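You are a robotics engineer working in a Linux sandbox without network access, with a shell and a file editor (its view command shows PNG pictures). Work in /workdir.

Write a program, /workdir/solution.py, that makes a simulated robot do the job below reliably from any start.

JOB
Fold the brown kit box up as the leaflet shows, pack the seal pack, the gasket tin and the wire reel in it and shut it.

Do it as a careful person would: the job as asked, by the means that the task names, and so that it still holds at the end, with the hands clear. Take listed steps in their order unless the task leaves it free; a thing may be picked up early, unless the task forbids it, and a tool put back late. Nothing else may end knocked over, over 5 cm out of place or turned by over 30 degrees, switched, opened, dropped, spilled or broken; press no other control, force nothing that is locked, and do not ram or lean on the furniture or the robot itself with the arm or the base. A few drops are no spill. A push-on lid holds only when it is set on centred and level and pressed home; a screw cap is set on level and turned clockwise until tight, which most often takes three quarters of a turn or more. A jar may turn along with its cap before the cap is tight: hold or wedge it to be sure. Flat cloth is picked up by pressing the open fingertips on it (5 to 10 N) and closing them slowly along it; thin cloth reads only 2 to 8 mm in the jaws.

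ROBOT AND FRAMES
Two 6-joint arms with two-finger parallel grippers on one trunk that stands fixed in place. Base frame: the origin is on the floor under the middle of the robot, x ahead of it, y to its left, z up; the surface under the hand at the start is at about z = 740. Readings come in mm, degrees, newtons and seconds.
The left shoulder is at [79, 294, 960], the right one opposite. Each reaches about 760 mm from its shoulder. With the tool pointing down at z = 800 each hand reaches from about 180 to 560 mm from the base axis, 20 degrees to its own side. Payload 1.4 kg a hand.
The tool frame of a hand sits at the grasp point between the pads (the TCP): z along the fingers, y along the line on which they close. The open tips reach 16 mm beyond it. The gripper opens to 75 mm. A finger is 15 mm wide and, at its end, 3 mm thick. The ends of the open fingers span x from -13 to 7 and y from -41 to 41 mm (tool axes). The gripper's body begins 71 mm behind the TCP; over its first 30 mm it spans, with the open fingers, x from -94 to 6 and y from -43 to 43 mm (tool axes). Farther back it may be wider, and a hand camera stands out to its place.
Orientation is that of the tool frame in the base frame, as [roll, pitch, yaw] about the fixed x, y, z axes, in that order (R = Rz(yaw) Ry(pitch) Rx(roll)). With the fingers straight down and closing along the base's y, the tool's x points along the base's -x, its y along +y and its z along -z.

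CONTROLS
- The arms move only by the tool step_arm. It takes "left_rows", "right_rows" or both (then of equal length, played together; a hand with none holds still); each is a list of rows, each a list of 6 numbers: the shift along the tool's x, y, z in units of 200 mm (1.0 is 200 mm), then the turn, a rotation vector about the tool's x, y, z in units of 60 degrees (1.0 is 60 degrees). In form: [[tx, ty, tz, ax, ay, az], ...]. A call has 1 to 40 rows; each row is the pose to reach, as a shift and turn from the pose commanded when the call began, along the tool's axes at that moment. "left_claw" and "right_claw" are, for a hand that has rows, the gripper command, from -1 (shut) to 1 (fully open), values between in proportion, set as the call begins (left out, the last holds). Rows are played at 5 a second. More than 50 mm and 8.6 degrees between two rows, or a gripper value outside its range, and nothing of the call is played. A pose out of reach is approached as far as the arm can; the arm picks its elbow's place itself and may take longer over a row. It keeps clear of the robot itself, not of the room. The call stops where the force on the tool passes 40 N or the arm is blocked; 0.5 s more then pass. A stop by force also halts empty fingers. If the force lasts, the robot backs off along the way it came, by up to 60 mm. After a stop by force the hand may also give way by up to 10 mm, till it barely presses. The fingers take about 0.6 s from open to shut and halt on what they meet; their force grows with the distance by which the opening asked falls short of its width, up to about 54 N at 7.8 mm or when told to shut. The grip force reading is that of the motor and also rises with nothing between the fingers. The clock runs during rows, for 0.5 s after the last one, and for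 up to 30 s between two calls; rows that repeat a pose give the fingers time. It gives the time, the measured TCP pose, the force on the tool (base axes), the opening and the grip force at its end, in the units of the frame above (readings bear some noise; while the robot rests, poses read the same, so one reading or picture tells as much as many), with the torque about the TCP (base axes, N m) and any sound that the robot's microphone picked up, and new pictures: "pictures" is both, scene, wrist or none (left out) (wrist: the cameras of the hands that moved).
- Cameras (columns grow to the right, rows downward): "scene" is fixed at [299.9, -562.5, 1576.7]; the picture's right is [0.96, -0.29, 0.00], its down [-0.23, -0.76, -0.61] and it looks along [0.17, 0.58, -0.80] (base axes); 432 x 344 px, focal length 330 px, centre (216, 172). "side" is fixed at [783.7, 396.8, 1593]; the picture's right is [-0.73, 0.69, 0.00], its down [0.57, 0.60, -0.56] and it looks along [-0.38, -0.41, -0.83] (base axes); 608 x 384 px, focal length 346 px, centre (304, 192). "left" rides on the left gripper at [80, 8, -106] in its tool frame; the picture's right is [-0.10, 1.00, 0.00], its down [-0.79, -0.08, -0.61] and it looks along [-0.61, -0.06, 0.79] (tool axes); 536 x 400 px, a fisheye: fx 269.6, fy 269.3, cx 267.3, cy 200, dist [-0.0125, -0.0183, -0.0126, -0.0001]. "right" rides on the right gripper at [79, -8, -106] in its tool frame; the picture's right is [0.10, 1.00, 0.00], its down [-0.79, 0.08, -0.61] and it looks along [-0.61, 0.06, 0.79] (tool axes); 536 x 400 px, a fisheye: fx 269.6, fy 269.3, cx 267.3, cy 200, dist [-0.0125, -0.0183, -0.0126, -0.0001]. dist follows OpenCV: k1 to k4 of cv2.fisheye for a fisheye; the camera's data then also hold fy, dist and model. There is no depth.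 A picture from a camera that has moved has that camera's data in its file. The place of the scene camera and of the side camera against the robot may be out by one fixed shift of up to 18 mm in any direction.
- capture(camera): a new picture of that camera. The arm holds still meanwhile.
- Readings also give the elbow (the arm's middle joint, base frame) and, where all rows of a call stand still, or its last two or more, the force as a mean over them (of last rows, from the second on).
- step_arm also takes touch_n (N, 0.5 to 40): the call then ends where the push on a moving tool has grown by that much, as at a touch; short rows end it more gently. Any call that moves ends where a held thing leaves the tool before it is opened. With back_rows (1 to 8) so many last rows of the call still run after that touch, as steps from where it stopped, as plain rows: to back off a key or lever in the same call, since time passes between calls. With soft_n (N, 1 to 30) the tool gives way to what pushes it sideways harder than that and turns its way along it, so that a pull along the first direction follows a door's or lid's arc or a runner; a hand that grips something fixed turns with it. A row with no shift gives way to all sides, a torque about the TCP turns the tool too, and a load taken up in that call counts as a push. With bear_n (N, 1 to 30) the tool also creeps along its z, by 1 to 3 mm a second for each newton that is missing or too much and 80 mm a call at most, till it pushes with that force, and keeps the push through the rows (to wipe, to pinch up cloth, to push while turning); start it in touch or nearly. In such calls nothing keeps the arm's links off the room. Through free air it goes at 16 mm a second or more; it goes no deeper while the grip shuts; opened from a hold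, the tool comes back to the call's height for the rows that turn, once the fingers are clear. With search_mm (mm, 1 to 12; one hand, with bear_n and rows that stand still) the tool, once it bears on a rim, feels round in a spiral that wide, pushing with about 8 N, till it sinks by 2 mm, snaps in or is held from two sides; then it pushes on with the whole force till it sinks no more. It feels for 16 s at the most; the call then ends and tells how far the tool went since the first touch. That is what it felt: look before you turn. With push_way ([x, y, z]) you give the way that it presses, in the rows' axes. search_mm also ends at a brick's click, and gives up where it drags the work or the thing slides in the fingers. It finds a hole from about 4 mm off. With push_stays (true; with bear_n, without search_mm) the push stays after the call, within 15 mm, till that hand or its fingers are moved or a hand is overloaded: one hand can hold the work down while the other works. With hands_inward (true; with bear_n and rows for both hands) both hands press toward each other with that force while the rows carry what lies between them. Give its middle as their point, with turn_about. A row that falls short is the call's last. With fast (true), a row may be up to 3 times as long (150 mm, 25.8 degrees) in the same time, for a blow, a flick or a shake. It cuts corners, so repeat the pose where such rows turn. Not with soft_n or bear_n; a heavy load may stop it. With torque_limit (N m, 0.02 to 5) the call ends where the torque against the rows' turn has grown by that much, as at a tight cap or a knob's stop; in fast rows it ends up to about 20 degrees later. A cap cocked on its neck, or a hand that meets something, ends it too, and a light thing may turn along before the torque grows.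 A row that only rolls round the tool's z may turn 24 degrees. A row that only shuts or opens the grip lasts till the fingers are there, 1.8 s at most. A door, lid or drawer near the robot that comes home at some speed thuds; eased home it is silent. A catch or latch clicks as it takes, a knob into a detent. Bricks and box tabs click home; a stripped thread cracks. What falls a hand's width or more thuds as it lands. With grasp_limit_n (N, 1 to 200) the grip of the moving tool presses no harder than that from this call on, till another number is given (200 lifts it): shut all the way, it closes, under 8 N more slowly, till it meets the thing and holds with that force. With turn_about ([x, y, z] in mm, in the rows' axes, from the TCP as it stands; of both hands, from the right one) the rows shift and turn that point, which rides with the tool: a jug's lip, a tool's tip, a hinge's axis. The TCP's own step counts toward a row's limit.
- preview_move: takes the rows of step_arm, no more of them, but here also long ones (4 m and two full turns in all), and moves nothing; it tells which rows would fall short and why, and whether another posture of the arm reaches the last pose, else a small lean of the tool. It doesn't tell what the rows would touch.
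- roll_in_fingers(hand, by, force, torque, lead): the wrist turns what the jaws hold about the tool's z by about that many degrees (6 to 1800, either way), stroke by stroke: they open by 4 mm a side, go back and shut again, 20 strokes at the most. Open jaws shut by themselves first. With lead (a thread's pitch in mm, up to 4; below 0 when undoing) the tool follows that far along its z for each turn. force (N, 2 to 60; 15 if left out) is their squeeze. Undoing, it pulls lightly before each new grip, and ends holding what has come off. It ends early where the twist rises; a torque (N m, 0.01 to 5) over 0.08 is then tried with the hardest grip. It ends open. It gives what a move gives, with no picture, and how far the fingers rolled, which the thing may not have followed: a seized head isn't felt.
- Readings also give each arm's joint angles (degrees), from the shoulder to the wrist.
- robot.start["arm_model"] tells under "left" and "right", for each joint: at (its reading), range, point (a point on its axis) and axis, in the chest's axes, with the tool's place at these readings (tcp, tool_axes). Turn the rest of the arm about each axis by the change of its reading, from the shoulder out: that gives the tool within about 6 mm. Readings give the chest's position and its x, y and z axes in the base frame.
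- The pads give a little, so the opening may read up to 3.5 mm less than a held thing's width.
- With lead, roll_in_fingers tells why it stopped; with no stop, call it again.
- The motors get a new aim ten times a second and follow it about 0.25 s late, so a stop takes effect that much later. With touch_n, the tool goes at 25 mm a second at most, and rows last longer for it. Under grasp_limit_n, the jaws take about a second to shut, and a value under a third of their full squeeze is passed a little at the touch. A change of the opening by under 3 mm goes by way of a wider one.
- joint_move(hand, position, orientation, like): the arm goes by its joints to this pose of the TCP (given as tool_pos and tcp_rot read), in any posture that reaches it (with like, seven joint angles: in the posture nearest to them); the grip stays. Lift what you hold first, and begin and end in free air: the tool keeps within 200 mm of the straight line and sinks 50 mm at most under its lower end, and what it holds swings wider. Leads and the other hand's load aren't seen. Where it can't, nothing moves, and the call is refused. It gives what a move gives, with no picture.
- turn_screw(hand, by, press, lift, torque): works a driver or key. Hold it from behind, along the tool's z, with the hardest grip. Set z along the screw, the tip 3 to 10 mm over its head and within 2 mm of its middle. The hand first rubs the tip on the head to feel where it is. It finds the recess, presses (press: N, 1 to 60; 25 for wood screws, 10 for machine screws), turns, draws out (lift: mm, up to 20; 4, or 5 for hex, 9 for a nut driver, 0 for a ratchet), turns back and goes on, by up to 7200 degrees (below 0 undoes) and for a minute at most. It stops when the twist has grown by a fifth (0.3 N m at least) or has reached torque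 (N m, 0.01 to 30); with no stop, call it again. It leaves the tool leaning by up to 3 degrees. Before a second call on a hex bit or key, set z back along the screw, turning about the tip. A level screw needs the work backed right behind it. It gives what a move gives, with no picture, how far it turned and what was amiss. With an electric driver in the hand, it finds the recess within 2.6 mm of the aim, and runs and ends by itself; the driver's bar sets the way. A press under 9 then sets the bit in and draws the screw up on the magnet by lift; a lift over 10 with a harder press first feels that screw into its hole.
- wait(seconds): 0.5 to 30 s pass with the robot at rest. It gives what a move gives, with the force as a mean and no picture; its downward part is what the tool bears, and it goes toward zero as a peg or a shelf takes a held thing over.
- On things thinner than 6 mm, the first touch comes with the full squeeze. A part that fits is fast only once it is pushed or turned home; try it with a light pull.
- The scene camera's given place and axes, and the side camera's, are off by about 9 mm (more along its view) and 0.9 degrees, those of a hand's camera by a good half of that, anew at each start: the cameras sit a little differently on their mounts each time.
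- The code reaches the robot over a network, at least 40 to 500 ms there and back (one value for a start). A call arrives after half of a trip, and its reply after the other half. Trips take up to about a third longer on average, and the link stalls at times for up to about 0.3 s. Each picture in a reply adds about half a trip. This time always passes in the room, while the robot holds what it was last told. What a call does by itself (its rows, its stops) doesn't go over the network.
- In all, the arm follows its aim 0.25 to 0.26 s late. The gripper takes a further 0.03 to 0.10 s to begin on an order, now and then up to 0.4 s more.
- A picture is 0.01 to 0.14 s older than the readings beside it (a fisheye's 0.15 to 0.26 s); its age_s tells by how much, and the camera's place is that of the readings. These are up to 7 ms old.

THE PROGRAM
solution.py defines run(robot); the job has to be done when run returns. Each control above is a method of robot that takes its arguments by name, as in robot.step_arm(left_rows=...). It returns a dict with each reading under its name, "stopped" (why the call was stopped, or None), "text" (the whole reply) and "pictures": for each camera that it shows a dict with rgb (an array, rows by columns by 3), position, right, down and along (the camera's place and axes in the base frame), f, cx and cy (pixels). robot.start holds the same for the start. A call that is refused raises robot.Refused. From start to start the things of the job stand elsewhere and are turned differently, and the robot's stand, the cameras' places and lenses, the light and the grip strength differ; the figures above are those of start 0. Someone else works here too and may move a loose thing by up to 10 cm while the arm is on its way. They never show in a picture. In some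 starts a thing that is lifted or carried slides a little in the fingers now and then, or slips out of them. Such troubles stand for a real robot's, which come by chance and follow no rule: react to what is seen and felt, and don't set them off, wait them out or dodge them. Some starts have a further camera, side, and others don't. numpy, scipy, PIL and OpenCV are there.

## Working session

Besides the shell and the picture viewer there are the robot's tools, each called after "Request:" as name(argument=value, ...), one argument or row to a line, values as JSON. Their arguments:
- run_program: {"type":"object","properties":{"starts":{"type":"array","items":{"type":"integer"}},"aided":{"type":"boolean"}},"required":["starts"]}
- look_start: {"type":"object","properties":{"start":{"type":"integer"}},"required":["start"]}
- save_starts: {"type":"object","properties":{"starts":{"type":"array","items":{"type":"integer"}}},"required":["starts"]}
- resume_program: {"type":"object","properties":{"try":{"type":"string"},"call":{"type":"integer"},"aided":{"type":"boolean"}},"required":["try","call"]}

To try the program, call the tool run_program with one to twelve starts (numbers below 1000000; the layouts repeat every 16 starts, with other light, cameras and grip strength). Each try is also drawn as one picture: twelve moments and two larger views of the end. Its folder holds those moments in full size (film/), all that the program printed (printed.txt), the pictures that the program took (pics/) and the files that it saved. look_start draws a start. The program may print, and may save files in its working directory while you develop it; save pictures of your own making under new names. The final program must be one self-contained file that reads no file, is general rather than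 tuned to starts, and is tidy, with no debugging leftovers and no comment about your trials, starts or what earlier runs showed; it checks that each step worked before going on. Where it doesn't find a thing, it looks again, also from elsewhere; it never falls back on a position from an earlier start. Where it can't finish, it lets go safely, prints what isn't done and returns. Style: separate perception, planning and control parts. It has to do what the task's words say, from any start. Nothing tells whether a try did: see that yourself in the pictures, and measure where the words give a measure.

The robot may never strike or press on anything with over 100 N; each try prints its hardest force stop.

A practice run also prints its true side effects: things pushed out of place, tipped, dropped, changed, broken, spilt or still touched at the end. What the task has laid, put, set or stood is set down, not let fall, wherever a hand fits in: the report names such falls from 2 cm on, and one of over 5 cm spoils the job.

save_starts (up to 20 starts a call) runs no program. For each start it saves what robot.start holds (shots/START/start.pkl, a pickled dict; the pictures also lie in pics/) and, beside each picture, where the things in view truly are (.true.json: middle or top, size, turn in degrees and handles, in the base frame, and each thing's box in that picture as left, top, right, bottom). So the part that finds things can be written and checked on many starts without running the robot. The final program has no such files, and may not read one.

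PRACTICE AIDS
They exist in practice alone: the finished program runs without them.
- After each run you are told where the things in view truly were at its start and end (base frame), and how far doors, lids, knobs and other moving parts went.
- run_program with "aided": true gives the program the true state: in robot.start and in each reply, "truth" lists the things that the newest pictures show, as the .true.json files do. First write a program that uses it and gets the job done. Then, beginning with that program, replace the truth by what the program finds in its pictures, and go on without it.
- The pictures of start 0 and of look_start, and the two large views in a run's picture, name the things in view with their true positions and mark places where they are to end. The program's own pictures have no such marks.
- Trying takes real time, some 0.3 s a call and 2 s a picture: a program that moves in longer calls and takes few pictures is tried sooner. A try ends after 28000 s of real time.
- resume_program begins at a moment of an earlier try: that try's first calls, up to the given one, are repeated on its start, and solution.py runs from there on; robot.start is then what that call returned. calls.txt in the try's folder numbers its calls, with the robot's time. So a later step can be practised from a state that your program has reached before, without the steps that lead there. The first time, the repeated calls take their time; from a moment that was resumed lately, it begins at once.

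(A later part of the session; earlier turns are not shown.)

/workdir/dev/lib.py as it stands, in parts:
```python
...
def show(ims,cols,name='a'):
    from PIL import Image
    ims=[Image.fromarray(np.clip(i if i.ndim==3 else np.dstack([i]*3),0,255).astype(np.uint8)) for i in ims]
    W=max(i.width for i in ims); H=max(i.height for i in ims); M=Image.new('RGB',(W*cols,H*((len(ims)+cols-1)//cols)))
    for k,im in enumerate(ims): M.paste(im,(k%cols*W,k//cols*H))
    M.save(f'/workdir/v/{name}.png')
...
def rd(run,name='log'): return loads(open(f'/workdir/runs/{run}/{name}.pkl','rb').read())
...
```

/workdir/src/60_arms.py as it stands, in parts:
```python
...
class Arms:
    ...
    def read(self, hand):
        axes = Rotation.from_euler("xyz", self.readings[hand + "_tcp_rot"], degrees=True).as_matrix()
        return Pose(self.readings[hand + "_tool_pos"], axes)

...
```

```bash
cd /workdir && sed -n '/== 11/,$p' runs/061_start6/dev.txt | cut -c1-200; for s in 7 8 9 10 15; do echo START $s; sed -n '/== 11/,$p' runs/061_start$s/dev.txt | cut -c1-200 | grep -v tuck_flap | head -14;  sed -n '/== 12/,$p' runs/061_start$s/dev.txt | grep -v '^  T' | cut -c1-200; done
```

```text
== 11 pack the items call 421 real 1596
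[434] n1 seal pack [348.  68.] true [358.  56. 753.]
[447] n1 gasket tin [419.  74.] true [428.  59. 752.]
[460] n1 wire reel [393.  11.] true [400.  -3. 752.]
[463] t1086 n2 q0.72 at 381,45,0.8 err -10.5,14.0,1.8 BW=5/4 LID=25/nan
== 12 shut the lid call 463 real 1726
  T16 [465] shut LID26 FL52 nW91 fW93 d [0. 0. 0.] z0 [-290.   82.] L [-2. 91. -1.] w0 F[ 0. -0. 13.] R [  -0. -299.   47.] w0 F[ 0.  0. -0.]
  # 467 ['stopped in row 4 (right hand): the force on the tool passed its limit at 40 N (the readings are from after the']
  MISHAP ('stopped in row 4 (right hand): the force on the tool passed its limit at 40 N (the readings are from after the stop); the commanded pose is now the measured one',) ['play:1499', 'follow:142
  T17 [467] stand_back_wall LID26 FL52 nW91 fW93 d [0. 0. 0.] z0 [-249.   59.] L [-1. 86.  4.] w0 F[ 0. -0. -1.] R [  -1. -258.   24.] w0 F[ 0.  0. -0.]
  anchor right [1.5 0.2] [1.4 0.3] False
  anchor left [6.2 1.8] [3.9 0.5] False
  GAP 479 right [11.8  2.1]
[487] t1166 n8 q0.40 at 387,12,1.7 err -9.3,15.5,1.7 BW=-3/6 LID=120/49 FL=97/52
  T18 [489] shut LID49 FL52 nW91 fW93 d [0. 0. 0.] z0 [-291.   81.] L [ 1. 91. -2.] w0 F[-1. -1. 13.] R [   1. -300.   46.] w0 F[ 0. -0. -0.]
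  # 491 ['the right forearm leant on something, up to 28 N', 'stopped in row 4 (right hand): the arm was blocked; the commanded pose is now the measured one']
  MISHAP ('stopped in row 4 (right hand): the arm was blocked; the commanded pose is now the measured one',) ['play:1499', 'follow:1427', 'follow:2256', 'stand_back_wall:1881']
  T19 [491] stand_back_wall LID49 FL52 nW91 fW93 d [0. 0. 0.] z0 [-257.   63.] L [ 2. 85.  4.] w0 F[0. 1. 0.] R [   3. -265.   28.] w0 F[1. 0. 0.]
  anchor right [3.4 0.1] [1.9 0.1] False
  anchor left [9.4 2. ] [3.9 0.6] False
  GAP 503 right [11.3  1.9]
[505] t1222 n4 q0.58 at 391,-21,3.6 err -8.9,14.2,0.6 BW=7/6 LID=90/90 FL=99/93
  GAP 506 right [12.1  4. ]
  # 508 ['the right forearm leant on something, up to 32 N']
  # 509 ['the right forearm leant on something, up to 5 N']
[533] t1310 n6 q0.69 at 501,118,-14.0 err -11.8,16.3,2.0 BW=7/6 LID=32/34 FL=102/102
('FAILED', Failed('it did not work in 3 tries'))
== end 12 call 533 clock 1310 real 2166
START 7
== 11 pack the items call 389 real 1681
[402] n1 seal pack [399.  54.] true [400.  64. 753.]
[417] n1 gasket tin [474.  60.] true [474.  72. 752.]
[430] n1 wire reel [446.  -7.] true [448.   4. 752.]
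[433] t1232 n2 q0.82 at 434,31,0.8 err -3.4,-9.1,-1.2 BW=8/8 LID=20/20
== 12 shut the lid call 433 real 1837
  T21 [435] shut LID20 FL53 nW92 fW91 d [0. 0. 0.] z0 [-290.   81.] L [ 0. 92.  1.] w0 F[-0.  2. 14.] R [  -0. -299.   46.] w0 F[ 0. -0.  1.]
  T22 [437] stand_back_wall BW8 LID20 FL53 nW92 fW91 d [0. 0. 0.] z0 [-198.   58.] L [ 0. 92.  1.] w0 F[-1. -1. 14.] R [  -2. -207.   23.] w0 F[-1.  0.  2.]
  T23 [439] stand_back_wall BW17 LID21 FL53 nW92 fW91 d [0. 0. 0.] z0 [-193.   78.] L [ 0. 92.  1.] w0 F[-1.  1. 16.] R [  -0. -201.   43.] w42 F[ 2.  0. -0.]
  T24 [441] stand_back_wall BW82 LID43 nW92 fW90 d [0. 7. 0.] z0 [-63.  90.] L [ 0. 92.  1.] w0 F[-0. -0. 15.] R [ -1. -74.  56.] w42 F[ 2. -3.  2.]
  T25 [443] stand_back_wall BW87 LID40 nW92 fW90 d [-1.  7. -1.] z0 [-56.  89.] L [ 0. 92.  1.] w0 F[ 1.  2. 14.] R [ -4. -69.  55.] w52 F[ 0. -2. -1.]
  T26 [445] stand_back_wall BW87 LID41 nW92 fW90 d [-2.  7. -1.] z1 [-54.  89.] L [ 0. 92.  1.] w0 F[-0.  1. 15.] R [ -6. -66.  55.] w62 F[ 0. -2.  0.]
  T27 [447] stand_back_wall BW85 LID41 nW92 fW90 d [-2.  7. -1.] z2 [-52.  93.] L [ 0. 92.  1.] w0 F[-1.  2. 15.] R [ -6. -64.  59.] w72 F[ 0. -2. -2.]
  T28 [449] lower_lid BW91 LID65 FL53 nW92 d [-2.  7. -1.] z0 [-25.  76.] L [ 0. 92.  1.] w0 F[-0.  1. 14.] R [ -6. -53.  54.] w72 F[-0. -7.  5.]
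== 12 shut the lid call 433 real 1837
[477] t1312 n2 q0.67 at 436,40,-0.4 err -1.2,-12.1,-1.4 BW=86/88 LID=88/94 FL=86/86 nBE=87/91 fBE=86/90
== end 13 call 477 clock 1312 real 1978
START 8
== 11 pack the items call 403 real 1688
[416] n1 seal pack [403.  30.] true [415.  43. 753.]
[429] n1 gasket tin [472.  43.] true [481.  57. 752.]
  # 434 ['stopped in row 5 (right hand): the held thing left the tool; the commanded pose is now the measured one']
  MISHAP ('stopped in row 5 (right hand): the held thing left the tool; the commanded pose is now the measured one',) ['play:1499', 'follow:1427', 'move:1948', 'handle:2038']
  # 435 ['stopped in row 14 (right hand): the force on the tool changed by as much as was asked; the commanded pose now ']
  MISHAP ("stopped in row 14 (right hand): the force on the tool changed by as much as was asked; the commanded pose now lies on the row's line, as far along as the tool got",) ['play:1499', 'follow:1
  anchor left [1.5 0.5] [1.5 0.5] False
  anchor right [2.4 0.5] [2.5 0.4] False
[442] n1 wire reel [ 423. -493.] true [ 445. -482.  749.]
  # 448 ['stopped in row 1 (right hand): the held thing left the tool; the commanded pose is now the measured one']
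  MISHAP ('stopped in row 1 (right hand): the held thing left the tool; the commanded pose is now the measured one',) ['play:1499', 'travel:1450', 'travel:2238', 'move:1950']
  # 449 ['stopped in row 14 (right hand): the force on the tool changed by as much as was asked; the commanded pose now ']
  MISHAP ("stopped in row 14 (right hand): the force on the tool changed by as much as was asked; the commanded pose now lies on the row's line, as far along as the tool got",) ['play:1499', 'follow:1
== 12 shut the lid call 472 real 1911
  MISHAP ('the lid does not come down',) ['lower_lid:1897', 'shut:1869', 'g:2273', 'attempt:2014']
[500] t1277 n4 q0.55 at 441,-16,4.4 err -10.3,-12.7,-1.6 BW=49/50 LID=71/54 FL=2/53 nBE=83/91 nW=83/91 fBE=86/92
[540] t1350 n2 q0.66 at 439,-14,2.9 err -10.9,-14.5,-1.1 BW=90/88 LID=85/95 FL=64/85 nBE=84/90 fBE=86/90
== end 13 call 540 clock 1350 real 2171
START 9
== 11 pack the items call 387 real 1491
[400] n1 seal pack [400.  45.] true [410.  50. 753.]
[414] n1 gasket tin [472.  47.] true [481.  54. 752.]
[427] n1 wire reel [441. -17.] true [452. -11. 752.]
[430] t1042 n2 q0.76 at 430,20,-4.4 err -10.8,-3.4,-1.4 BW=5/4 LID=26/nan
== 12 shut the lid call 430 real 1637
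  T14 [432] shut LID27 FL53 nW88 fW93 d [0. 0. 0.] z0 [-291.   80.] L [ 3. 91. -0.] w0 F[ 1.  1. 17.] R [   0. -300.   45.] w0 F[ 0. -0.  0.]
  T15 [434] stand_back_wall BW4 LID27 FL53 nW88 fW93 d [0. 0. 0.] z0 [-197.   61.] L [ 3. 91.  0.] w0 F[ 1. -1. 14.] R [   2. -206.   26.] w0 F[-0. -0. -1.]
  T16 [436] stand_back_wall BW10 LID32 FL53 nW88 fW93 d [ 0.  0. -1.] z0 [-193.   77.] L [ 3. 91.  0.] w0 F[ 2.  0. 15.] R [  -0. -201.   42.] w42 F[-0. -1. -1.]
  T17 [438] stand_back_wall BW90 LID57 FL53 fW92 d [ 1.  6. -1.] z0 [-59. 112.] L [ 3. 91.  0.] w0 F[ 2.  1. 15.] R [  0. -68.  77.] w42 F[-1. -2.  5.]
  T18 [440] stand_back_wall BW90 LID59 FL53 fW92 d [ 1.  6. -1.] z0 [-55. 116.] L [ 3. 91.  0.] w0 F[ 1.  0. 15.] R [  1. -65.  81.] w52 F[ 0. -4.  6.]
  T19 [442] stand_back_wall BW90 LID61 FL53 fW92 d [ 1.  6. -1.] z0 [-53. 121.] L [ 3. 91.  0.] w0 F[ 1. -0. 16.] R [  2. -63.  87.] w61 F[ 0. -3.  5.]
  T20 [444] stand_back_wall BW90 LID64 FL53 fW92 d [ 1.  6. -1.] z0 [-51. 126.] L [ 3. 91.  0.] w0 F[ 1. -0. 15.] R [  2. -61.  92.] w72 F[-0. -1.  6.]
  T21 [446] lower_lid BW90 LID65 FL53 fW92 d [ 1.  6. -1.] z0 [-15. 101.] L [ 3. 91.  0.] w0 F[ 1.  0. 15.] R [  3. -42.  78.] w72 F[-2. -4.  9.]
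== 12 shut the lid call 430 real 1637
  MISHAP ('the lid does not come down',) ['lower_lid:1897', 'shut:1869', 'g:2273', 'attempt:2014']
[461] t1112 n6 q0.57 at 429,-13,-5.1 err -10.7,-5.3,-1.1 BW=56/50 LID=50/42 FL=52/53 nBE=86/90 fBE=86/90
[505] t1192 n2 q0.73 at 427,-5,-6.1 err -10.3,-4.1,-1.1 BW=94/88 LID=83/95 FL=61/85 nBE=85/90 fBE=85/90
== end 13 call 505 clock 1192 real 1927
START 10
== 11 pack the items call 358 real 1423
[371] n1 seal pack [401.  73.] true [406.  72. 753.]
[384] n1 gasket tin [473.  78.] true [477.  75. 752.]
[398] n1 wire reel [443.  12.] true [447.   9. 752.]
[401] t982 n2 q0.77 at 433,49,-0.7 err -4.7,4.3,0.3 BW=7/7 LID=21/nan
== 12 shut the lid call 401 real 1583
  T16 [403] shut LID21 FL52 nW84 fW92 d [0. 0. 0.] z0 [-291.   81.] L [ 0. 91. -1.] w0 F[ 0.  1. 13.] R [   0. -300.   46.] w0 F[-0.  0.  1.]
  T17 [405] stand_back_wall BW7 LID21 FL52 nW84 fW92 d [0. 0. 0.] z0 [-198.   62.] L [ 0. 91. -1.] w0 F[-0. -1. 14.] R [   1. -206.   27.] w0 F[-2.  1.  1.]
  T18 [407] stand_back_wall BW17 LID22 FL52 nW84 fW92 d [0. 0. 0.] z0 [-192.   78.] L [ 0. 91. -1.] w0 F[-0.  1. 14.] R [   0. -201.   43.] w42 F[ 2. -0. -1.]
  T19 [409] stand_back_wall BW88 LID34 nW84 fW92 d [0. 6. 0.] z0 [-64.  89.] L [ 0. 91. -1.] w0 F[ 0.  0. 14.] R [ -2. -75.  54.] w42 F[ 0. -3.  1.]
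  T20 [411] stand_back_wall BW90 LID35 nW84 fW92 d [ 0.  6. -1.] z0 [-58.  87.] L [ 0. 91. -1.] w0 F[ 0.  1. 14.] R [ -3. -70.  54.] w53 F[ 0. -4. -0.]
  T21 [413] stand_back_wall BW90 LID36 nW84 fW92 d [-1.  6. -1.] z0 [-56.  88.] L [ 0. 91. -1.] w0 F[ 1.  0. 14.] R [ -4. -69.  54.] w62 F[ 0. -4. -1.]
  T22 [415] stand_back_wall BW88 LID36 nW84 fW92 d [-1.  6. -1.] z2 [-55.  92.] L [ 0. 91. -1.] w0 F[ 0.  0. 14.] R [ -4. -67.  58.] w72 F[ 0. -3. -2.]
  T23 [417] lower_lid BW90 LID65 FL52 fW92 d [-2.  6. -2.] z0 [-27.  75.] L [ 0. 91. -1.] w0 F[-0.  0. 14.] R [ -6. -55.  54.] w72 F[-2. -8.  5.]
== 12 shut the lid call 401 real 1583
[447] t1041 n2 q0.65 at 433,56,-2.8 err -3.9,1.0,0.2 BW=88/88 LID=87/95 FL=85/85 nBE=86/90 nW=84/88 fBE=86/90
== end 13 call 447 clock 1041 real 1714
START 15
== 11 pack the items call 388 real 1797
[401] n1 seal pack [287.  96.] true [293.  97. 753.]
[414] n1 gasket tin [357. 105.] true [363. 104. 752.]
[427] n1 wire reel [330.  38.] true [336.  38. 752.]
[430] t1224 n2 q0.74 at 319,74,1.5 err -6.3,0.9,0.5 BW=4/4 LID=24/nan
== 12 shut the lid call 430 real 1937
  T12 [432] shut LID4 FL44 nW92 fW93 d [0. 0. 0.] z0 [-290.   81.] L [ 2. 91.  0.] w0 F[ 1.  0. 15.] R [  -1. -299.   46.] w0 F[ 0. -0. -0.]
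  T13 [434] stand_back_wall LID-0 FL37 nW92 fW93 d [3. 6. 1.] z0 [-213.   71.] L [ 2. 93.  0.] w0 F[ 1.  1. 13.] R [  12. -220.   36.] w0 F[ -4. -15.  12.]
  T14 [436] stand_back_wall BW0 LID-0 FL35 nW92 fW93 d [4. 6. 1.] z0 [-191.   79.] L [ 2. 93.  1.] w0 F[ 1.  1. 15.] R [  -0. -199.   44.] w42 F[-1.  1. -0.]
  T15 [438] stand_back_wall BW2 LID6 d [4. 6. 1.] z0 [-61.  85.] L [ 2. 93.  1.] w0 F[ 2.  0. 14.] R [ -4. -72.  51.] w42 F[ 1. -0. -2.]
  T16 [440] stand_back_wall BW2 LID6 d [4. 6. 1.] z0 [-55.  92.] L [ 2. 93.  1.] w0 F[ 1.  0. 14.] R [ -3. -67.  58.] w52 F[-0.  0. -1.]
  T17 [442] stand_back_wall BW2 LID6 d [4. 6. 1.] z0 [-54.  96.] L [ 2. 93.  1.] w0 F[ 2.  2. 13.] R [ -3. -66.  62.] w62 F[-0. -1. -1.]
  T18 [444] stand_back_wall BW2 LID6 d [4. 6. 1.] z0 [-52. 102.] L [ 2. 93.  1.] w0 F[ 1.  0. 14.] R [ -2. -64.  68.] w72 F[ 0.  0. -1.]
  T19 [446] lower_lid BW2 LID6 d [4. 6. 1.] z0 [-19.  72.] L [ 2. 93.  1.] w0 F[-0.  1. 14.] R [ -4. -47.  51.] w72 F[-0.  0. -0.]
== 12 shut the lid call 430 real 1937
[471] t1305 n4 q0.73 at 324,78,3.0 err -4.7,-0.8,0.0 BW=3/2 LID=6/6 FL=40/38
  # 473 ['stopped in row 5 (left hand): the force on the tool passed its limit at 40 N (the readings are from after the ']
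  MISHAP ('stopped in row 5 (left hand): the force on the tool passed its limit at 40 N (the readings are from after the stop); the commanded pose is now the measured one',) ['play:1499', 'follow:1427
  anchor left [3.1 1.3] [1.  0.4] False
  anchor right [9.2 1.8] [9.2 1.7] False
  GAP 482 right [8.5 1.6]
[493] t1400 n8 q0.47 at 338,143,8.4 err -6.4,-0.4,0.4 BW=12/9 LID=13/28 FL=43/43
  MISHAP ('the flap does not go in',) ['tuck_flap:1918', 'shut:1873', 'g:2273', 'attempt:2014']
[521] t1490 n2 q0.71 at 337,155,9.5 err -4.0,-2.1,0.5 BW=87/88 LID=91/95 FL=51/85 fBE=85/89
== end 13 call 521 clock 1490 real 2369
```

```bash
cd /workdir && sed -n '/== 10/,$p' runs/061_start4/dev.txt | cut -c1-200; cat src/55_handling.py src/38_items.py src/67_scene.py
```

```text
== 10 fold the flap call 344 real 1540
[356] t1025 n2 q0.78 at 429,21,-4.1 err -7.4,-18.5,-3.1 BW=5/nan LID=23/nan FL=52/52
== 11 pack the items call 356 real 1593
[369] n1 seal pack [397.  45.] true [402.  63. 753.]
  # 375 ['stopped in row 1 (left hand): the held thing left the tool; the commanded pose is now the measured one']
  MISHAP ('stopped in row 1 (left hand): the held thing left the tool; the commanded pose is now the measured one',) ['play:1499', 'travel:1450', 'travel:2238', 'move:1950']
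  anchor right [2.2 0.3] [1.6 0.3] False
  anchor left [2.9 0.3] [0.8 0.3] False
('FAILED', Failed('the gasket tin was not found'))
== end 11 call 416 clock 1179 real 1801


# ---------------------------------------------------------------- planning: making room and handling the items

WORK_AREA = np.array([(u, v, 0) for u, v in mirrored([(70, -385), (112, -350), (155, -300), (170, -150), (170, 185),
                                                      (120, 230), (55, 262)])], float)
SPOTS = dict(zip(ITEMS, ((-33, 24), (42, 30), (15, -36))))
PACKING_ROOM = vec(-75, -70), vec(75, 58)  # clear of where the wings and the flap come down


def work_place(table, y=5):
    """Where the blank is folded: well on the table, and clear of the robot's stand and of the leaflet."""
    farthest = min(table.far_limit(y - 140) - 143, table.far_limit(y + 140) - 143, table.far_limit(y + 45) - 150)
    return table_pose(min(max(425, table.near_limit(y) + 122), farthest), y, 0)


def needed_room(blank, goal):
    """The part of the table that is needed to drag the blank to its goal and to fold it there."""
    outlines = [outline for share in np.linspace(0, 1, 12) for outline in blank_outlines(blank.pose.towards(goal, share))]
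    return Region((Region.inside(outlines).distances < 12) | (Region.inside([goal(WORK_AREA)]).distances == 0))


def parking_spots(item, places, table, needed):
    """Bare spots out of the way for an item, the handiest first."""
    spots, here = Region.GRID[::5, ::5].reshape(-1, 3), places[item].p
    room = np.min([table.not_bare.distance(spots), needed.distance(spots)] +
                  [np.linalg.norm(spots - place.p, axis=1) - radius_of(other) - 10 for other, place in places.items()
                   if other != item], 0) - radius_of(item)
    cost = np.linalg.norm(spots - here, axis=1) + 0.7 * np.abs(spots[:, 0] - 400) - 6 * np.minimum(room, 25)
    return [spots[k] for k in np.argsort(cost) if room[k] > 4]


def hand_for(place):
    return "left" if place.p[1] > -50 else "right"


def corners_of(item):
    return np.array([(a * item.length / 2, b * item.width / 2, 0) for a in (-1, 1) for b in (-1, 1)])


def is_packed(item, place, box):
    inside = box.pose.inverse() @ place
    points, radius = (inside.p[None], item.width / 2) if is_round(item) else (inside(corners_of(item)), 0)
    return bool((points[:, :2] - radius > PACKING_ROOM[0]).all() and (points[:, :2] + radius < PACKING_ROOM[1]).all())


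def load_spheres(item, grasp):
    """Spheres in the tool frame that cover a held item."""
    centres = corners_of(item) - 11 * np.sign(corners_of(item)) + item.height / 2 * Z
    return np.column_stack([grasp.inverse()(centres), np.full(4, 13)])


class Handling:
    """Chooses how a hand takes hold of an item and how it sets it down."""

    ROOMY = 8

    def __init__(self, router, table, hand, item):
        self.router, self.table, self.hand, self.item = router, table, hand, item

    def merit(self, pose, opening):
        """The hand's clearance at a pose, less a penalty for not quite reaching it."""
        kinematics = self.router.kinematics[self.hand]
        joints = kinematics.joints_for(pose)
        centres, radii = self.router.body(self.hand, joints, hand_spheres(opening))
        clutter = np.hypot(self.table.clutter.distance(centres), np.maximum(centres[:, 2] - TABLE_Z - 30, 0)) - radii
        room = min(self.router.room((centres, radii), floor=0), clutter.min(), self.ROOMY)
        return room - np.dot(kinematics.true_pose(joints).gap(pose), (0.5, 1))

    def grasp(self, place, opening):
        """The tool's pose in the frame of the item."""
        options = []
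        for lean in (0, 12, -12, 24, -24, 34):
            for yaw in range(0, 360, 20 if is_round(self.item) else 180):
                axes = turn(Z, yaw) @ turn(Y, lean)
                grasp = hand_pose(Pose(), (0, 0, 11), axes @ -Z, axes @ -X, (0, 0, 9))
                options.append((self.merit(place @ grasp, opening) - 0.15 * abs(lean), grasp))
            merit, grasp = max(options, key=lambda option: option[0])
            if merit > self.ROOMY - 0.15 * abs(lean) - 2:
                break
        return grasp

    def setting(self, targets, grasp, opening):
        """The first of some places for the item at which the hand has room, or else the best."""
        options = []
        for target in targets:
            options.append((self.merit(target @ grasp, opening), target))
            if options[-1][0] > self.ROOMY - 1:
                break
        return max(options, key=lambda option: option[0])[1]


def greenness(warm, red):
    return ramp(np.minimum(-red, warm - red + 0.05), 0.04, 0.12)


def redness(warm, red):
    return ramp(red, 0.15, 0.3) * ramp(1.45 * red - warm, -0.05, 0.05)


def blueness(warm, red):
    return ramp(-warm, 0.08, 0.25)


Item = namedtuple("Item", "name length width height hue")
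ITEMS = (Item("seal pack", 62, 40, 20, blueness), Item("gasket tin", 48, 48, 19, greenness),
         Item("wire reel", 44, 44, 19, redness))


def is_round(item):
    return item.length == item.width


def radius_of(item):
    return item.width / 2 if is_round(item) else math.hypot(item.length, item.width) / 2


def item_patterns(item, yaw, cell):
    """Masks of an item's coloured part, of what surrounds that, and of where it bears black print."""
    steps = cell * np.arange(-46 // cell, 46 // cell + 1)
    x, y, _ = np.moveaxis(level_grid(steps, steps, 0) @ turn(Z, yaw), -1, 0)
    if is_round(item):
        outside, ink = np.hypot(x, y) - item.width / 2, 0 * x
    else:
        outside = np.maximum(np.abs(x) - item.length / 2, np.abs(y - 14.5) - 5.5)
        ink = ((np.abs(x) < 26) & (np.abs(y) < 4)) / ((52 * 8) / cell ** 2)
    part = ramp(-outside, -cell / 2, cell / 2)
    around = (1 - part) * (outside < 9)
    part *= outside > -11
    return part / part.sum(), (around / around.sum()).astype(np.float32), ink.astype(np.float32)


def match_item(camera, item, xs, ys, yaws, floor):
    """The best score and place (x, y, yaw) of an item's top in one picture."""
    cell = xs[1] - xs[0]
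    grid = level_grid(xs, ys, floor + item.height)
    clear = camera.from_above(camera.clear, grid)
    hue = camera.from_above(item.hue(*np.moveaxis(camera.tints, -1, 0)), grid) * clear
    logs = np.log(camera.from_above(camera.brightness, grid) + 6)
    ink = ramp(cv2.morphologyEx(logs, cv2.MORPH_BLACKHAT, np.ones((11 // cell | 1,) * 2, np.uint8)), 0, 0.2) * clear * (1 - hue)
    ink -= cv2.GaussianBlur(ramp(camera.from_above(camera.card, grid), -0.5, 0.5), (0, 0), 3 / cell)
    best = (-np.inf,)
    for yaw in [0] if is_round(item) else yaws:
        fills = [cv2.matchTemplate(image, pattern, cv2.TM_CCORR)
                 for image, pattern in zip((hue, np.maximum(hue, 0.3 * (1 - clear)), ink), item_patterns(item, yaw, cell))]
        scores = fills[0] * (0.7 if not is_round(item) else 1) * (1 + 0.6 * fills[2]) - 2 * fills[1]
        row, column = np.unravel_index(scores.argmax(), scores.shape)
        best = max(best, (scores.max(), xs[row + 46 // cell], ys[column + 46 // cell], yaw))
    return best


def find_item(cameras, item, near=(440, -70), reach=(300, 620), floor=0):
    """The pose of the foot of an item, and how well it matches (0 to 1)."""
    xs, ys = (round(middle) + np.arange(-span - 46, span + 47, 2) for middle, span in zip(near, reach))
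    found = [match_item(camera, item, xs, ys, range(0, 360, 10), floor) for camera in cameras]
    camera, (_, x, y, yaw) = max(zip(cameras, found), key=lambda pair: pair[1])
    score, x, y, yaw = match_item(camera, item, x + np.arange(-52, 53), y + np.arange(-52, 53), range(yaw - 10, yaw + 11, 2), floor)
    return table_pose(x, y, yaw).shifted(floor * Z), score


class Region:
    """A part of the table top, given as a mask on a grid."""

    CELL = 2
    XS, YS = np.arange(130, 800, CELL), np.arange(-660, 560, CELL)
    GRID = level_grid(XS, YS, 0)

    def __init__(self, mask):
        self.distances = self.CELL * cv2.distanceTransform((mask == 0).astype(np.uint8), cv2.DIST_L2, 5).clip(0, 1000)

    @classmethod
    def cells(cls, points):
        return np.round((np.asarray(points)[..., :2] - cls.GRID[0, 0, :2]) / cls.CELL).astype(np.int32)

    @classmethod
    def inside(cls, polygons):
        mask = np.zeros(cls.GRID.shape[:2], np.uint8)
        for polygon in polygons:
            cv2.fillPoly(mask, [cls.cells(polygon)[:, ::-1]], 1)
        return cls(mask)

    def distance(self, points):
        cells = np.clip(self.cells(points), 0, np.subtract(self.distances.shape, 1))
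        return self.distances[cells[..., 0], cells[..., 1]]


def blank_outlines(pose):
    return [pose(panel.outline) for panel in PANELS.values()]


def find_line(evidence, xs, spans, least):
    """The first line (x at y = 0, slope) across the table that shows evidence over most of one of the spans; or None."""
    evidence = np.nan_to_num(np.fmax.reduce([np.roll(evidence, shift, 0) for shift in (-1, 0, 1)]), nan=np.inf)
    slopes, lines = np.arange(-0.2, 0.201, 0.01), []
    for low, high in spans:
        columns, middle = np.flatnonzero((Region.YS > low) & (Region.YS < high)), (low + high) / 2
        rows = (xs[:, None, None] + slopes[:, None] * (Region.YS[columns] - middle) - Region.XS[0]) / Region.CELL
        values = np.sort(evidence[np.round(rows).astype(int).clip(0, len(Region.XS) - 1), columns])
        seen = np.isfinite(values).sum(-1, keepdims=True)
        strengths = np.where(seen > 60, np.take_along_axis(values, seen // 4, -1), 0)[..., 0]
        for first in np.flatnonzero(strengths.max(1) > least)[:1]:
            row, column = np.unravel_index(strengths[first:first + 6].argmax(), strengths.shape)
            lines.append((strengths[first + row, column], xs[first + row] - slopes[column] * middle, slopes[column]))
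    if not lines:
        return None
    first = min(lines, key=lambda line: (line[1] - xs[0]) * (xs[1] - xs[0]))
    return max(line for line in lines if abs(line[1] - first[1]) < 35)[1:]


class Table:
    """A top view of the table round the flat blank: its near edge, the foot of the leaflet, and what else is on it."""

    def __init__(self, cameras, blank, places):
        grid = Region.GRID
        open_table = Region.inside(blank_outlines(blank.pose)).distances > 14
        rises, lines, bare = [], [], []
        for camera in cameras:
            logs = np.log(camera.from_above(camera.brightness, grid) + 6)
            shown = cv2.resize(camera.shows(grid[::4, ::4]).astype(np.uint8), logs.shape[::-1], interpolation=cv2.INTER_NEAREST)
            steep = camera.pose.p[2] - TABLE_Z > 0.55 * np.linalg.norm(grid - camera.pose.p, axis=-1)
            unseen = np.where(cv2.erode(shown, np.ones((9, 9), np.uint8)) & steep & open_table, 0, np.nan)
            rises.append(np.roll(logs, -3, 0) - np.roll(logs, 3, 0) + unseen)
            lines.append(cv2.morphologyEx(logs, cv2.MORPH_BLACKHAT, np.ones((9, 1), np.uint8)) + unseen)
            contrast = cv2.morphologyEx(logs, cv2.MORPH_GRADIENT, np.ones((3, 3), np.uint8))
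            tint = np.abs(camera.from_above(camera.tints, grid)).max(-1)
            bare.append(((contrast < 0.07) & (tint < 0.13) & (camera.from_above(camera.clear, grid) > 0.5)) + unseen)
        blank_xs = np.vstack(blank_outlines(blank.pose))[:, 0]
        spans = [(y, y + 220) for y in range(-340, 40, 40)]
        self.edge = find_line(np.fmax.reduce(rises), np.arange(400, 150, -2), [(-550, 400)], 0.1) or (blank["x"] - 130, 0)
        self.foot = find_line(np.fmax.reduce(lines), np.arange(480, 760, 2), spans, 0.06) or (blank_xs.max() + 20, 0)
        bare = np.fmax.reduce(bare)
        within = (grid[..., 0] > self.near_limit(grid[..., 1]) + 10) & (grid[..., 0] < self.far_limit(grid[..., 1]) - 10)
        by_items = np.any([np.linalg.norm(grid - place.p, axis=-1) < radius_of(item) + 16 for item, place in places.items()], 0)
        speck = np.ones((3, 3), np.uint8)
        self.clutter = Region(cv2.morphologyEx(((bare < 0.5) & within & ~by_items).astype(np.uint8), cv2.MORPH_OPEN, speck))
        self.not_bare = Region(cv2.morphologyEx((~(((bare > 0.5) | by_items) & within)).astype(np.uint8), cv2.MORPH_OPEN, speck))

    def near_limit(self, y):
        return self.edge[0] + self.edge[1] * y

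    def far_limit(self, y):
        return self.foot[0] + self.foot[1] * y


class Scene:
    """What is known of the box, the items and the table. It is kept up to date by looking."""

    def __init__(self, arms):
        self.arms, self.eyes = arms, Eyes(arms)
        self.box = self.table = None
        self.places = {}
        self.fixed = ()

    def update(self, box=None, but=None):
        self.box = box or self.box
        self.arms.router.avoid(self.box, self.table, {item: place for item, place in self.places.items() if item != but})

    def survey(self):
        """Finds the blank, the items and the free part of the table."""
        shots = []
        for shift in (0, 60, -40):
            shots += self.eyes.tour(survey_views(shift))
            rough = self.eyes.learn_colours(shots)
            blank = rough and self.eyes.learn_arms(shots, rough)
            if blank:
                break
        else:
            raise Failed("the flat blank was not found")
        self.update(blank)
        cameras = [self.eyes.develop(shot) for shot in shots]
        for item in ITEMS:
            self.places[item] = find_item(cameras, item)[0]
            cameras.append(self.locate(item))
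        self.table = Table(cameras, blank, self.places)
        self.update()

    def calibrate(self):
        """Learns the arms' errors precisely, round the place where the blank now lies."""
        for _ in range(2):
            blank = self.eyes.learn_arms(self.eyes.tour(calibration_views(self.box)), self.box)
            if blank:
                return self.update(blank)
            self.inspect()
        raise Failed("the hand cameras do not agree on the blank")

    def locate(self, item):
        """Looks at an item from close by, searching the table if it is not where it was. Gives the last picture."""
        for shift in (0, 60, -40, None):
            for _ in range(3):
                guess = self.places[item]
                hand = hand_for(guess)
                camera = self.eyes.develop(self.eyes.tour([{hand: item_view(guess), other_hand(hand): None}])[0])
                place, match = find_item([camera], item, guess.p[:2], (130, 130))
                if match < 0.4:
                    break
                self.places[item] = place
                self.update()
                if place.gap(guess)[0] < 45:
                    return camera
            if shift is not None:
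                self.places[item] = find_item([self.eyes.develop(shot) for shot in self.eyes.tour(survey_views(shift))], item)[0]
        raise Failed(f"the {item.name} was not found")

    def inspect(self, expected=None, done=None):
        """Measures the box. Some of its values may have changed, presumably to those expected.

        If it does not look done at first sight, it gets a second look from elsewhere.
        """
        before, expected, cameras = self.box, expected or {}, []
        self.update(before.changed(expected))
        for poses in box_views(self.box) + survey_views()[1:]:
            cameras += [self.eyes.develop(shot) for shot in self.eyes.tour([poses])]
            fit = measure_box(cameras, before, expected, self.fixed)
            if fit.quality > 0.7 - 0.04 * len(cameras):
                self.update(fit.box)
                if done is None or done(fit.box) or len(cameras) > 2:
                    return
        raise Failed("the box is not in a state that can be made out")
```

```bash
cd /workdir && cat dev/lib.py | head -80; cat src/60_arms.py src/40_plan.py; ls runs/061_start6 runs/061_start6/film | head -80
```

```text
import glob
for f in sorted(glob.glob('/workdir/src/*.py'))+['/workdir/dev/rig.py']: exec(compile(open(f).read(),f,'exec'))
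def start(i): return pickle.load(open(f'/workdir/shots/{i}/start.pkl','rb'))
KIN={h:Kinematics(start(12),h) for h in HANDS}; BOX=table_pose(430,20,0)
RT=Router(KIN)
def arm(h,T,w,B,q=None):
    k=KIN[h]; P=Push(B@T,B.R@T.force,T.point); q=k.joints_for(P,q); qc=q+k.strain(q,P); sp=hand_spheres(w)
    return q,RT.body(h,q,sp),RT.body(h,qc,sp)
def apart(L,R,B=BOX,wl=0,wr=0):
    a=arm('left',L,wl,B); b=arm('right',R,wr,B); return round(RT.apart(a[1],b[1])),round(RT.apart(a[2],b[2]))
def room(h,T,w,B,ang=None,fingers=False):
    q,b,bc=arm(h,T,w,B); RT.blocks=[]
    if ang is not None: RT.avoid(Box(dict(ang,x=B.p[0],y=B.p[1],yaw=to_rotvec(B.R)[2])),None,{})
    sp=hand_spheres(w); keep=np.r_[(sp[:,2]<-50)|fingers,np.ones(10,bool)]
    stand=(distance_to_block(bc[0],*RT.STAND)-bc[1]).min()
    return round(RT.room((b[0][keep],b[1][keep]))),round(stand),round((B@T).gap(KIN[h].chain(q)[0])[1])
import json
def truth(i):
    T={}
    for f in glob.glob(f'/workdir/shots/{i}/**/*.true.json',recursive=True):
        d=json.load(open(f)); d=d if isinstance(d,list) else d['things']
        for t in d: T[t['name']]=t
    return T
def show(ims,cols,name='a'):
    from PIL import Image
    ims=[Image.fromarray(np.clip(i if i.ndim==3 else np.dstack([i]*3),0,255).astype(np.uint8)) for i in ims]
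    W=max(i.width for i in ims); H=max(i.height for i in ims); M=Image.new('RGB',(W*cols,H*((len(ims)+cols-1)//cols)))
    for k,im in enumerate(ims): M.paste(im,(k%cols*W,k//cols*H))
    M.save(f'/workdir/v/{name}.png')
def log(run): return pickle.load(open(glob.glob(f'/workdir/runs/{run}_*/log.pkl')[0],'rb'))
def draw(cam,box,eye=None,reach=3):
    im=np.clip(cam.rgb,0,255).astype(np.uint8).copy(); c=Contour(cam,box,eye or cam.pose); o=c.offsets(cam,reach)
    for p,a,k in zip(c.pixels,c.contrast!=0,o):
        cv2.circle(im,(int(round(p[0]*4)),int(round(p[1]*4))),4,((0,80,255) if a else (0,200,0)) if abs(k)<1.6 else (255,0,0),-1,cv2.LINE_AA,2)
    return im
def cardim(cam): return np.dstack([(cam.card+1)*127]*2+[np.where(cam.clear>0,(cam.card+1)*127,120)])
def rd(run,name='log'): return loads(open(f'/workdir/runs/{run}/{name}.pkl','rb').read())
def cam_of(e,eyes=None):
    if eyes: return eyes.develop(e['shot'])
    c=Camera(e['shot'].picture,e['pose'],e['white'],e['tint']); ce,ra=e['shot'].robot; k=np.linalg.norm(ce-c.pose.p,axis=1)>ra+25; c.robot=ce[k],ra[k]; return c
def true_to_mine(run):
    eyes=rd(run,'state_b'); L=rd(run); e,b,m=_cal(eyes.arms.kinematics,eyes.groups); return eyes,L,b.pose@Box(L[-1]['box']).pose.inverse()
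def ins_cams(run,cache={}):
    if run not in cache: cache[run]=rd(run),rd(run,'ins')
    L,I=cache[run]; return [(i,[cam_of(L[k]) for k in i['shots']],L[i['shots'][-1]]['call']) for i in I]


# ---------------------------------------------------------------- control: the arms

class Mishap(Exception):
    """A move went wrong; the step may be tried again."""


class Slipped(Mishap):
    """The robot stopped because what the jaws held has left them."""


class Failed(Exception):
    """The job can't be finished."""


class Arms:
    """Moves the tools along true poses, and tells where they are and what the cameras see."""

    def __init__(self, robot):
        self.robot = robot
        self.readings = {name: value for name, value in robot.start.items() if name != "pictures"}
        self.kinematics = {hand: Kinematics(robot.start, hand) for hand in HANDS}
        self.router = Router(self.kinematics)
        self.commanded = {hand: self.read(hand) for hand in HANDS}
        self.loads = dict.fromkeys(HANDS, np.zeros((0, 4)))
        self.adrift = set()
        self.clicks = 0
        for hand, kinematics in self.kinematics.items():
            kinematics.mount = self.read(hand).inverse() @ Camera(robot.start["pictures"][hand]).pose
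            kinematics.tool_in_camera = kinematics.mount.inverse()

    def call(self, control, **arguments):
        reply = getattr(self.robot, control)(**arguments)
        if "left_tool_pos" in reply:
            self.readings = reply
        self.clicks += reply["text"].count("click")
        return reply

    def read(self, hand):
        axes = Rotation.from_euler("xyz", self.readings[hand + "_tcp_rot"], degrees=True).as_matrix()
        return Pose(self.readings[hand + "_tool_pos"], axes)

    def joints(self, hand):
        kinematics = self.kinematics[hand]
        return kinematics.solve(self.read(hand), np.array(self.readings[hand + "_joint angles"])[kinematics.used])[0]

    def tool(self, hand):
        return self.kinematics[hand].true_pose(self.joints(hand))

    def opening(self, hand):
        return self.readings[hand + "_gripper_width"]

    def wait(self, seconds):
        self.call("wait", seconds=seconds)

    def spheres(self):
        """Centres and radii of spheres that cover both arms."""
        bodies = [self.router.body(hand, self.joints(hand), hand_spheres(self.opening(hand))) for hand in HANDS]
        return np.vstack([centres for centres, _ in bodies]), np.concatenate([radii for _, radii in bodies])

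    def follow(self, paths, openings=None, step=30, hold=0, **options):
        """Straight moves through lists of poses, both hands in time with each other."""
        length = max(len(path) for path in paths.values())
        commands = {}
        for hand, path in paths.items():
            kinematics, joints = self.kinematics[hand], self.joints(hand)
            commands[hand] = []
            for pose in path:
                joints = kinematics.joints_for(pose, joints)
                commands[hand].append(kinematics.pushing(joints, pose))
            commands[hand] = commands[hand] or [self.commanded[hand]]
            commands[hand] += commands[hand][-1:] * (max(length, 1) - len(commands[hand]))
        self.play(commands, openings or {}, step, hold, options)

    def steer(self, hand, stops, force, most):
        """Pushes the tips through poses, each with axes for the force, which is adapted to how far the tips lag."""
        for pose, axes in stops:
            for _ in range(3):
                self.follow({hand: [Push(pose, axes @ force)]}, step=8)
                lag = pose(TIP) - self.tool(hand)(TIP)
                force = force + 0.6 * axes.T @ self.kinematics[hand].force_for(self.joints(hand), lag)
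                force *= min(1, most / np.linalg.norm(force))
                if np.linalg.norm(lag) < 6:
                    break

    def travel(self, goals, openings=None, hold=1):
        """Brings hands to poses (None: to rest) along free paths. Jaws close as they set out, and open when they arrive."""
        closing = {hand: width for hand, width in (openings or {}).items() if width < self.opening(hand) + 3}
        opening = {hand: width for hand, width in (openings or {}).items() if hand not in closing}
        now = {hand: self.joints(hand) for hand in HANDS}
        goals = {hand: self.router.rest(hand) if pose is None else self.kinematics[hand].joints_for(pose)
                 for hand, pose in goals.items()}
        spheres = {hand: np.vstack([hand_spheres(closing.get(hand, self.opening(hand))), self.loads[hand]]) for hand in HANDS}
        plan = self.router.plan(now, goals, spheres)
        commands = {hand: [self.kinematics[hand].chain(joints)[0] for joints in plan[hand][1:]] for hand in goals}
        self.play(commands, closing, 48, 0 if opening else hold, {})
        for hand in self.adrift & set(goals):
            self.anchor(hand)
        if opening:
            self.follow(dict.fromkeys(opening, []), opening, hold=max(hold, 2))

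    def anchor(self, hand):
        """Rows count from the last command, which a stop leaves uncertain. This commands a hand's pose outright."""
        pose = self.commanded[hand]
        with suppress(self.robot.Refused):
            self.call("joint_move", hand=hand, position=pose.p.tolist(), like=list(self.readings[hand + "_joint angles"]),
                      orientation=Rotation.from_matrix(pose.R).as_euler("xyz", degrees=True).tolist())
            self.adrift.discard(hand)

    def withdraw(self, hand):
        """Eases a hand where it is, opens it a little and draws it back."""
        here = self.tool(hand)
        for path, hold in (([here], 2), ([backed_off(here, 30), backed_off(here, 50).shifted(25 * Z)], 0)):
            with suppress(Mishap):
                self.follow({hand: path}, {hand: min(75, self.opening(hand) + 20 * hold)}, 15, hold, grasp_limit_n=200)

    def let_go(self):
        """Withdraws both hands, the higher one first."""
        for hand in sorted(HANDS, key=lambda hand: -self.tool(hand).p[2]):
            self.withdraw(hand)

    def play(self, commands, openings, step, hold, options):
        rows = {hand: [] for hand in commands}
        last = {hand: self.commanded[hand] for hand in commands}
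        for poses in zip(*commands.values()):
            poses = dict(zip(commands, poses))
            count = max(math.ceil(max(np.divide(last[hand].gap(poses[hand]), (step, 8.4)))) for hand in poses) or 1
            for hand in poses:
                rows[hand] += [last[hand].towards(poses[hand], (k + 1) / count) for k in range(count)]
            last = poses
        rows = {hand: path + path[-1:] * hold for hand, path in rows.items()}
        for first in range(0, len(next(iter(rows.values()))), 40):
            arguments = dict(options)
            for hand, path in rows.items():
                moves = [self.commanded[hand].inverse() @ pose for pose in path[first:first + 40]]
                arguments[hand + "_rows"] = [np.r_[m.p / 200, to_rotvec(m.R) / 60].tolist() for m in moves]
                if hand in openings:
                    arguments[hand + "_claw"] = float(np.clip(openings[hand] / 37.5 - 1, -1, 1))
            reply = self.call("step_arm", **arguments)
            self.commanded.update({hand: path[first:first + 40][-1] for hand, path in rows.items()})
            short = [hand for hand in HANDS if reply["stopped"] or f"{hand} hand out of reach" in reply["text"]]
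            if short:
                self.commanded.update({hand: self.read(hand) for hand in short})
                self.adrift.update(short)
                raise (Slipped if "left the tool" in reply["text"] else Mishap)(reply["stopped"] or "out of reach")


# ---------------------------------------------------------------- planning: free paths

def hand_spheres(opening):
    """Spheres (x, y, z, radius) in the tool frame that cover a hand."""
    spheres = [(x, y, -86, 19) for x in (-79, -44, -9) for y in (-28, 0, 28)]
    spheres += [(-44, 0, z, 31) for z in (-118, -145, -175)]
    spheres += [(x, 0, -122, 9) for x in (0, 20, 40, 60)] + [(83, 0, -117, 20)]
    for sign in (-1, 1):
        spheres += [(x, sign * (opening / 2 + 12), -64, 13) for x in (-84, -64, -44, -24, -4)]
        for height, radius in ((3, 3), (10, 4), (20, 5), (32, 6), (46, 8), (60, 9)):
            for x in np.linspace(6 - radius, min(6 - radius, radius - 0.87 * height), 1 + height // 15):
                spheres.append((x, sign * (opening / 2 + 0.8 * radius), 16 - height, radius))
    return np.array(spheres, float)


def distance_to_block(points, low, high):
    outside = np.maximum(np.maximum(low - points, points - high), 0)
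    return np.sqrt((outside * outside).sum(-1))


class Router:
    """Finds joint paths on which the arms keep clear of each other, their stand, the table and what is on it."""

    STAND = (vec(-100, -415, 830), vec(202, 415, 896))
    MARGIN = 14

    def __init__(self, kinematics):
        self.kinematics = kinematics
        self.blocks = []

    def avoid(self, box, table, places):
        """Keeps the arms off the box, the leaflet and the items at these places."""
        self.blocks = [(box.panels[name].inverse(), panel.outline.min(0) - CARD / 2 * Z, panel.outline.max(0) + CARD / 2 * Z)
                       for name, panel in PANELS.items()]
        for item, place in places.items():
            half = vec(item.length, item.width, 0) / 2
            self.blocks.append((place.inverse(), -half, half + item.height * Z))
        if table is not None:
            leaflet = table_pose(table.foot[0], 0, -math.degrees(math.atan(table.foot[1]))) @ Pose(R=turn(Y, 35))
            self.blocks.append((leaflet.inverse(), vec(0, -450, 0), vec(200, 300, 330)))

    def rest(self, hand):
        """Joints that hold a hand up on its own side."""
        y = 250 if hand == "left" else -250
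        return self.kinematics[hand].solve(Pose((370, y, 930), tool_axes((0.25, 0, -1), -X)))[0]

    def body(self, hand, joints, spheres):
        kinematics = self.kinematics[hand]
        read, points, axes = kinematics.chain(joints)
        true = kinematics.true_pose(joints)
        points = points + true.p - read.p
        wrist = true((-44, 0, -166))
        motor = axes[4] * np.sign(axes[4] @ (points[4] - wrist))
        arm = [wrist + motor * 45, wrist + motor * 68] + [points[3] + (points[2] - points[3]) * k / 7 for k in range(8)]
        return np.vstack([true(spheres[:, :3]), arm]), np.r_[spheres[:, 3], 35, 35, 44, [37] * 7]

    def room(self, body, floor=TABLE_Z + CARD):
        """Clearance of an arm from the floor under it, the stand and the things to avoid."""
        centres, radii = body
        gaps = [centres[:, 2] - floor, distance_to_block(centres, *self.STAND)]
        gaps += [distance_to_block(frame(centres), low, high) for frame, low, high in self.blocks]
        return (np.min(gaps, 0) - radii).min()

    @staticmethod
    def apart(a, b):
        return (np.linalg.norm(a[0][:, None] - b[0], axis=-1) - a[1][:, None] - b[1]).min()

    def raised(self, hand, joints, height):
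        """Joints with the tool this much higher, leaning outwards where the wrist needs it."""
        kinematics = self.kinematics[hand]
        tool, _, axes = kinematics.chain(joints)
        for lean in (0, 10, 20, 30):
            higher, miss = kinematics.solve(Pose(tool.p + height * Z, turn(axes[3], -lean) @ tool.R), joints)
            if miss < 1:
                break
        return higher

    def route(self, hand, start, goal, height, by_rest=False):
        """Joint angles in steps of at most 5 degrees."""
        stops = [start, goal]
        if height:
            tops = [self.kinematics[hand].chain(q)[0].p[2] for q in stops]
            stops[1:1] = [self.raised(hand, q, max(0, min(tops) + height - top)) for q, top in zip(stops, tops)]
        if by_rest:
            stops.insert(len(stops) // 2, self.rest(hand))
        path = [start]
        for a, b in zip(stops, stops[1:]):
            steps = max(math.ceil((np.abs(b - a) * (1.3, 1.3, 1.3, 1, 1, 0.7)).max() / 5), 1)
            path += [a + (b - a) * k / steps for k in range(1, steps + 1)]
        return path

    def plan(self, now, goals, spheres):
        """Equally long joint paths for both arms; an arm without a goal stays."""
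        routes = {}
        for hand in HANDS:
            options = [(0, False), (50, False), (110, False), (180, False), (80, True), (180, True)]
            paths = (self.route(hand, now[hand], goals[hand], *o) for o in options) if hand in goals else [[now[hand]]]
            scored = []
            for path in paths:
                bodies = [self.body(hand, joints, spheres[hand]) for joints in path]
                rooms = [self.room(body) for body in bodies]
                scored.append((min(rooms) - min(self.MARGIN, rooms[0], rooms[-1]), path, bodies))
            best = max(score for score, _, _ in scored)
            routes[hand] = [(path, bodies) for score, path, bodies in scored if score >= min(best, -1)]
        choices = []
        for left, left_bodies in routes["left"]:
            for right, right_bodies in routes["right"]:
                steps, gap = self.interleave(left_bodies, right_bodies)
                plan = {"left": [left[i] for i, _ in steps], "right": [right[j] for _, j in steps]}
                choices.append((min(gap, -1), -len(steps), plan))
                if gap >= -1:
                    break
            if choices[-1][0] >= -1:
                break
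        return max(choices, key=lambda choice: choice[:2])[2]

    def interleave(self, left, right):
        """Steps through two paths, one arm waiting for the other where needed, and the clearance that is missing."""
        gaps = np.array([[self.apart(a, b) for b in right] for a in left])
        gaps -= min(2 * self.MARGIN, gaps[0, 0], gaps[-1, -1])
        cost = np.full((len(left) + 1, len(right) + 1), np.inf)
        cost[0, 0] = 0
        for i in range(len(left)):
            for j in range(len(right)):
                cost[i + 1, j + 1] = 1 + min(gaps[i, j], 0) ** 2 + min(cost[i, j], cost[i, j + 1], cost[i + 1, j])
        steps = [(len(left) - 1, len(right) - 1)]
        while steps[0] != (0, 0):
            i, j = steps[0]
            steps.insert(0, min([(i - 1, j - 1), (i - 1, j), (i, j - 1)], key=lambda s: cost[s[0] + 1, s[1] + 1]))
        return steps, min(gaps[step] for step in steps)
runs/061_start6:
at_131.pkl
at_149.pkl
at_172.pkl
at_194.pkl
at_208.pkl
at_222.pkl
at_236.pkl
at_250.pkl
at_264.pkl
at_286.pkl
at_308.pkl
at_335.pkl
at_349.pkl
at_364.pkl
at_379.pkl
at_394.pkl
at_409.pkl
at_42.pkl
at_421.pkl
at_463.pkl
at_487.pkl
at_505.pkl
at_53.pkl
at_533.pkl
at_85.pkl
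at_99.pkl
calls.txt
dev.txt
film
film.png
ins.pkl
log.pkl
pics
printed.txt
solution.py
state_0.pkl
state_1.pkl
state_10.pkl
state_11.pkl
state_12.pkl
state_2.pkl
state_3.pkl
state_4.pkl
state_5.pkl
state_6.pkl
state_7.pkl
state_8.pkl
state_9.pkl
trace.pkl

runs/061_start6/film:
00_0s.png
01_87s.png
02_155s.png
03_316s.png
04_498s.png
05_679s.png
06_726s.png
07_742s.png
08_826s.png
09_1097s.png
10_1196s.png
11_1310s.png
```

```bash
cd /workdir && cat > /tmp/a.py <<'E'
exec(open('dev/lib.py').read())
T6=rd('061_start6','trace'); T15=rd('061_start15','trace')
up=lambda i: cv2.resize(i,None,fx=1.5,fy=1.5,interpolation=cv2.INTER_CUBIC)
show([up(x) for x in (T6[16],T6[17],T6[19],T15[12],T15[13],T15[14])],3)
E
python3 /tmp/a.py; grep -n -A0 "^46[4-8]\|^49[01]" runs/061_start6/calls.txt | cut -c1-300
```

```text
464:464 1094.3 s step_arm
465:465 1096.7 s step_arm
466:466 1096.7 s capture
467:467 1098.0 s step_arm
468:468 1098.1 s capture
--
490:490 1195.6 s capture
491:491 1197.0 s step_arm
```

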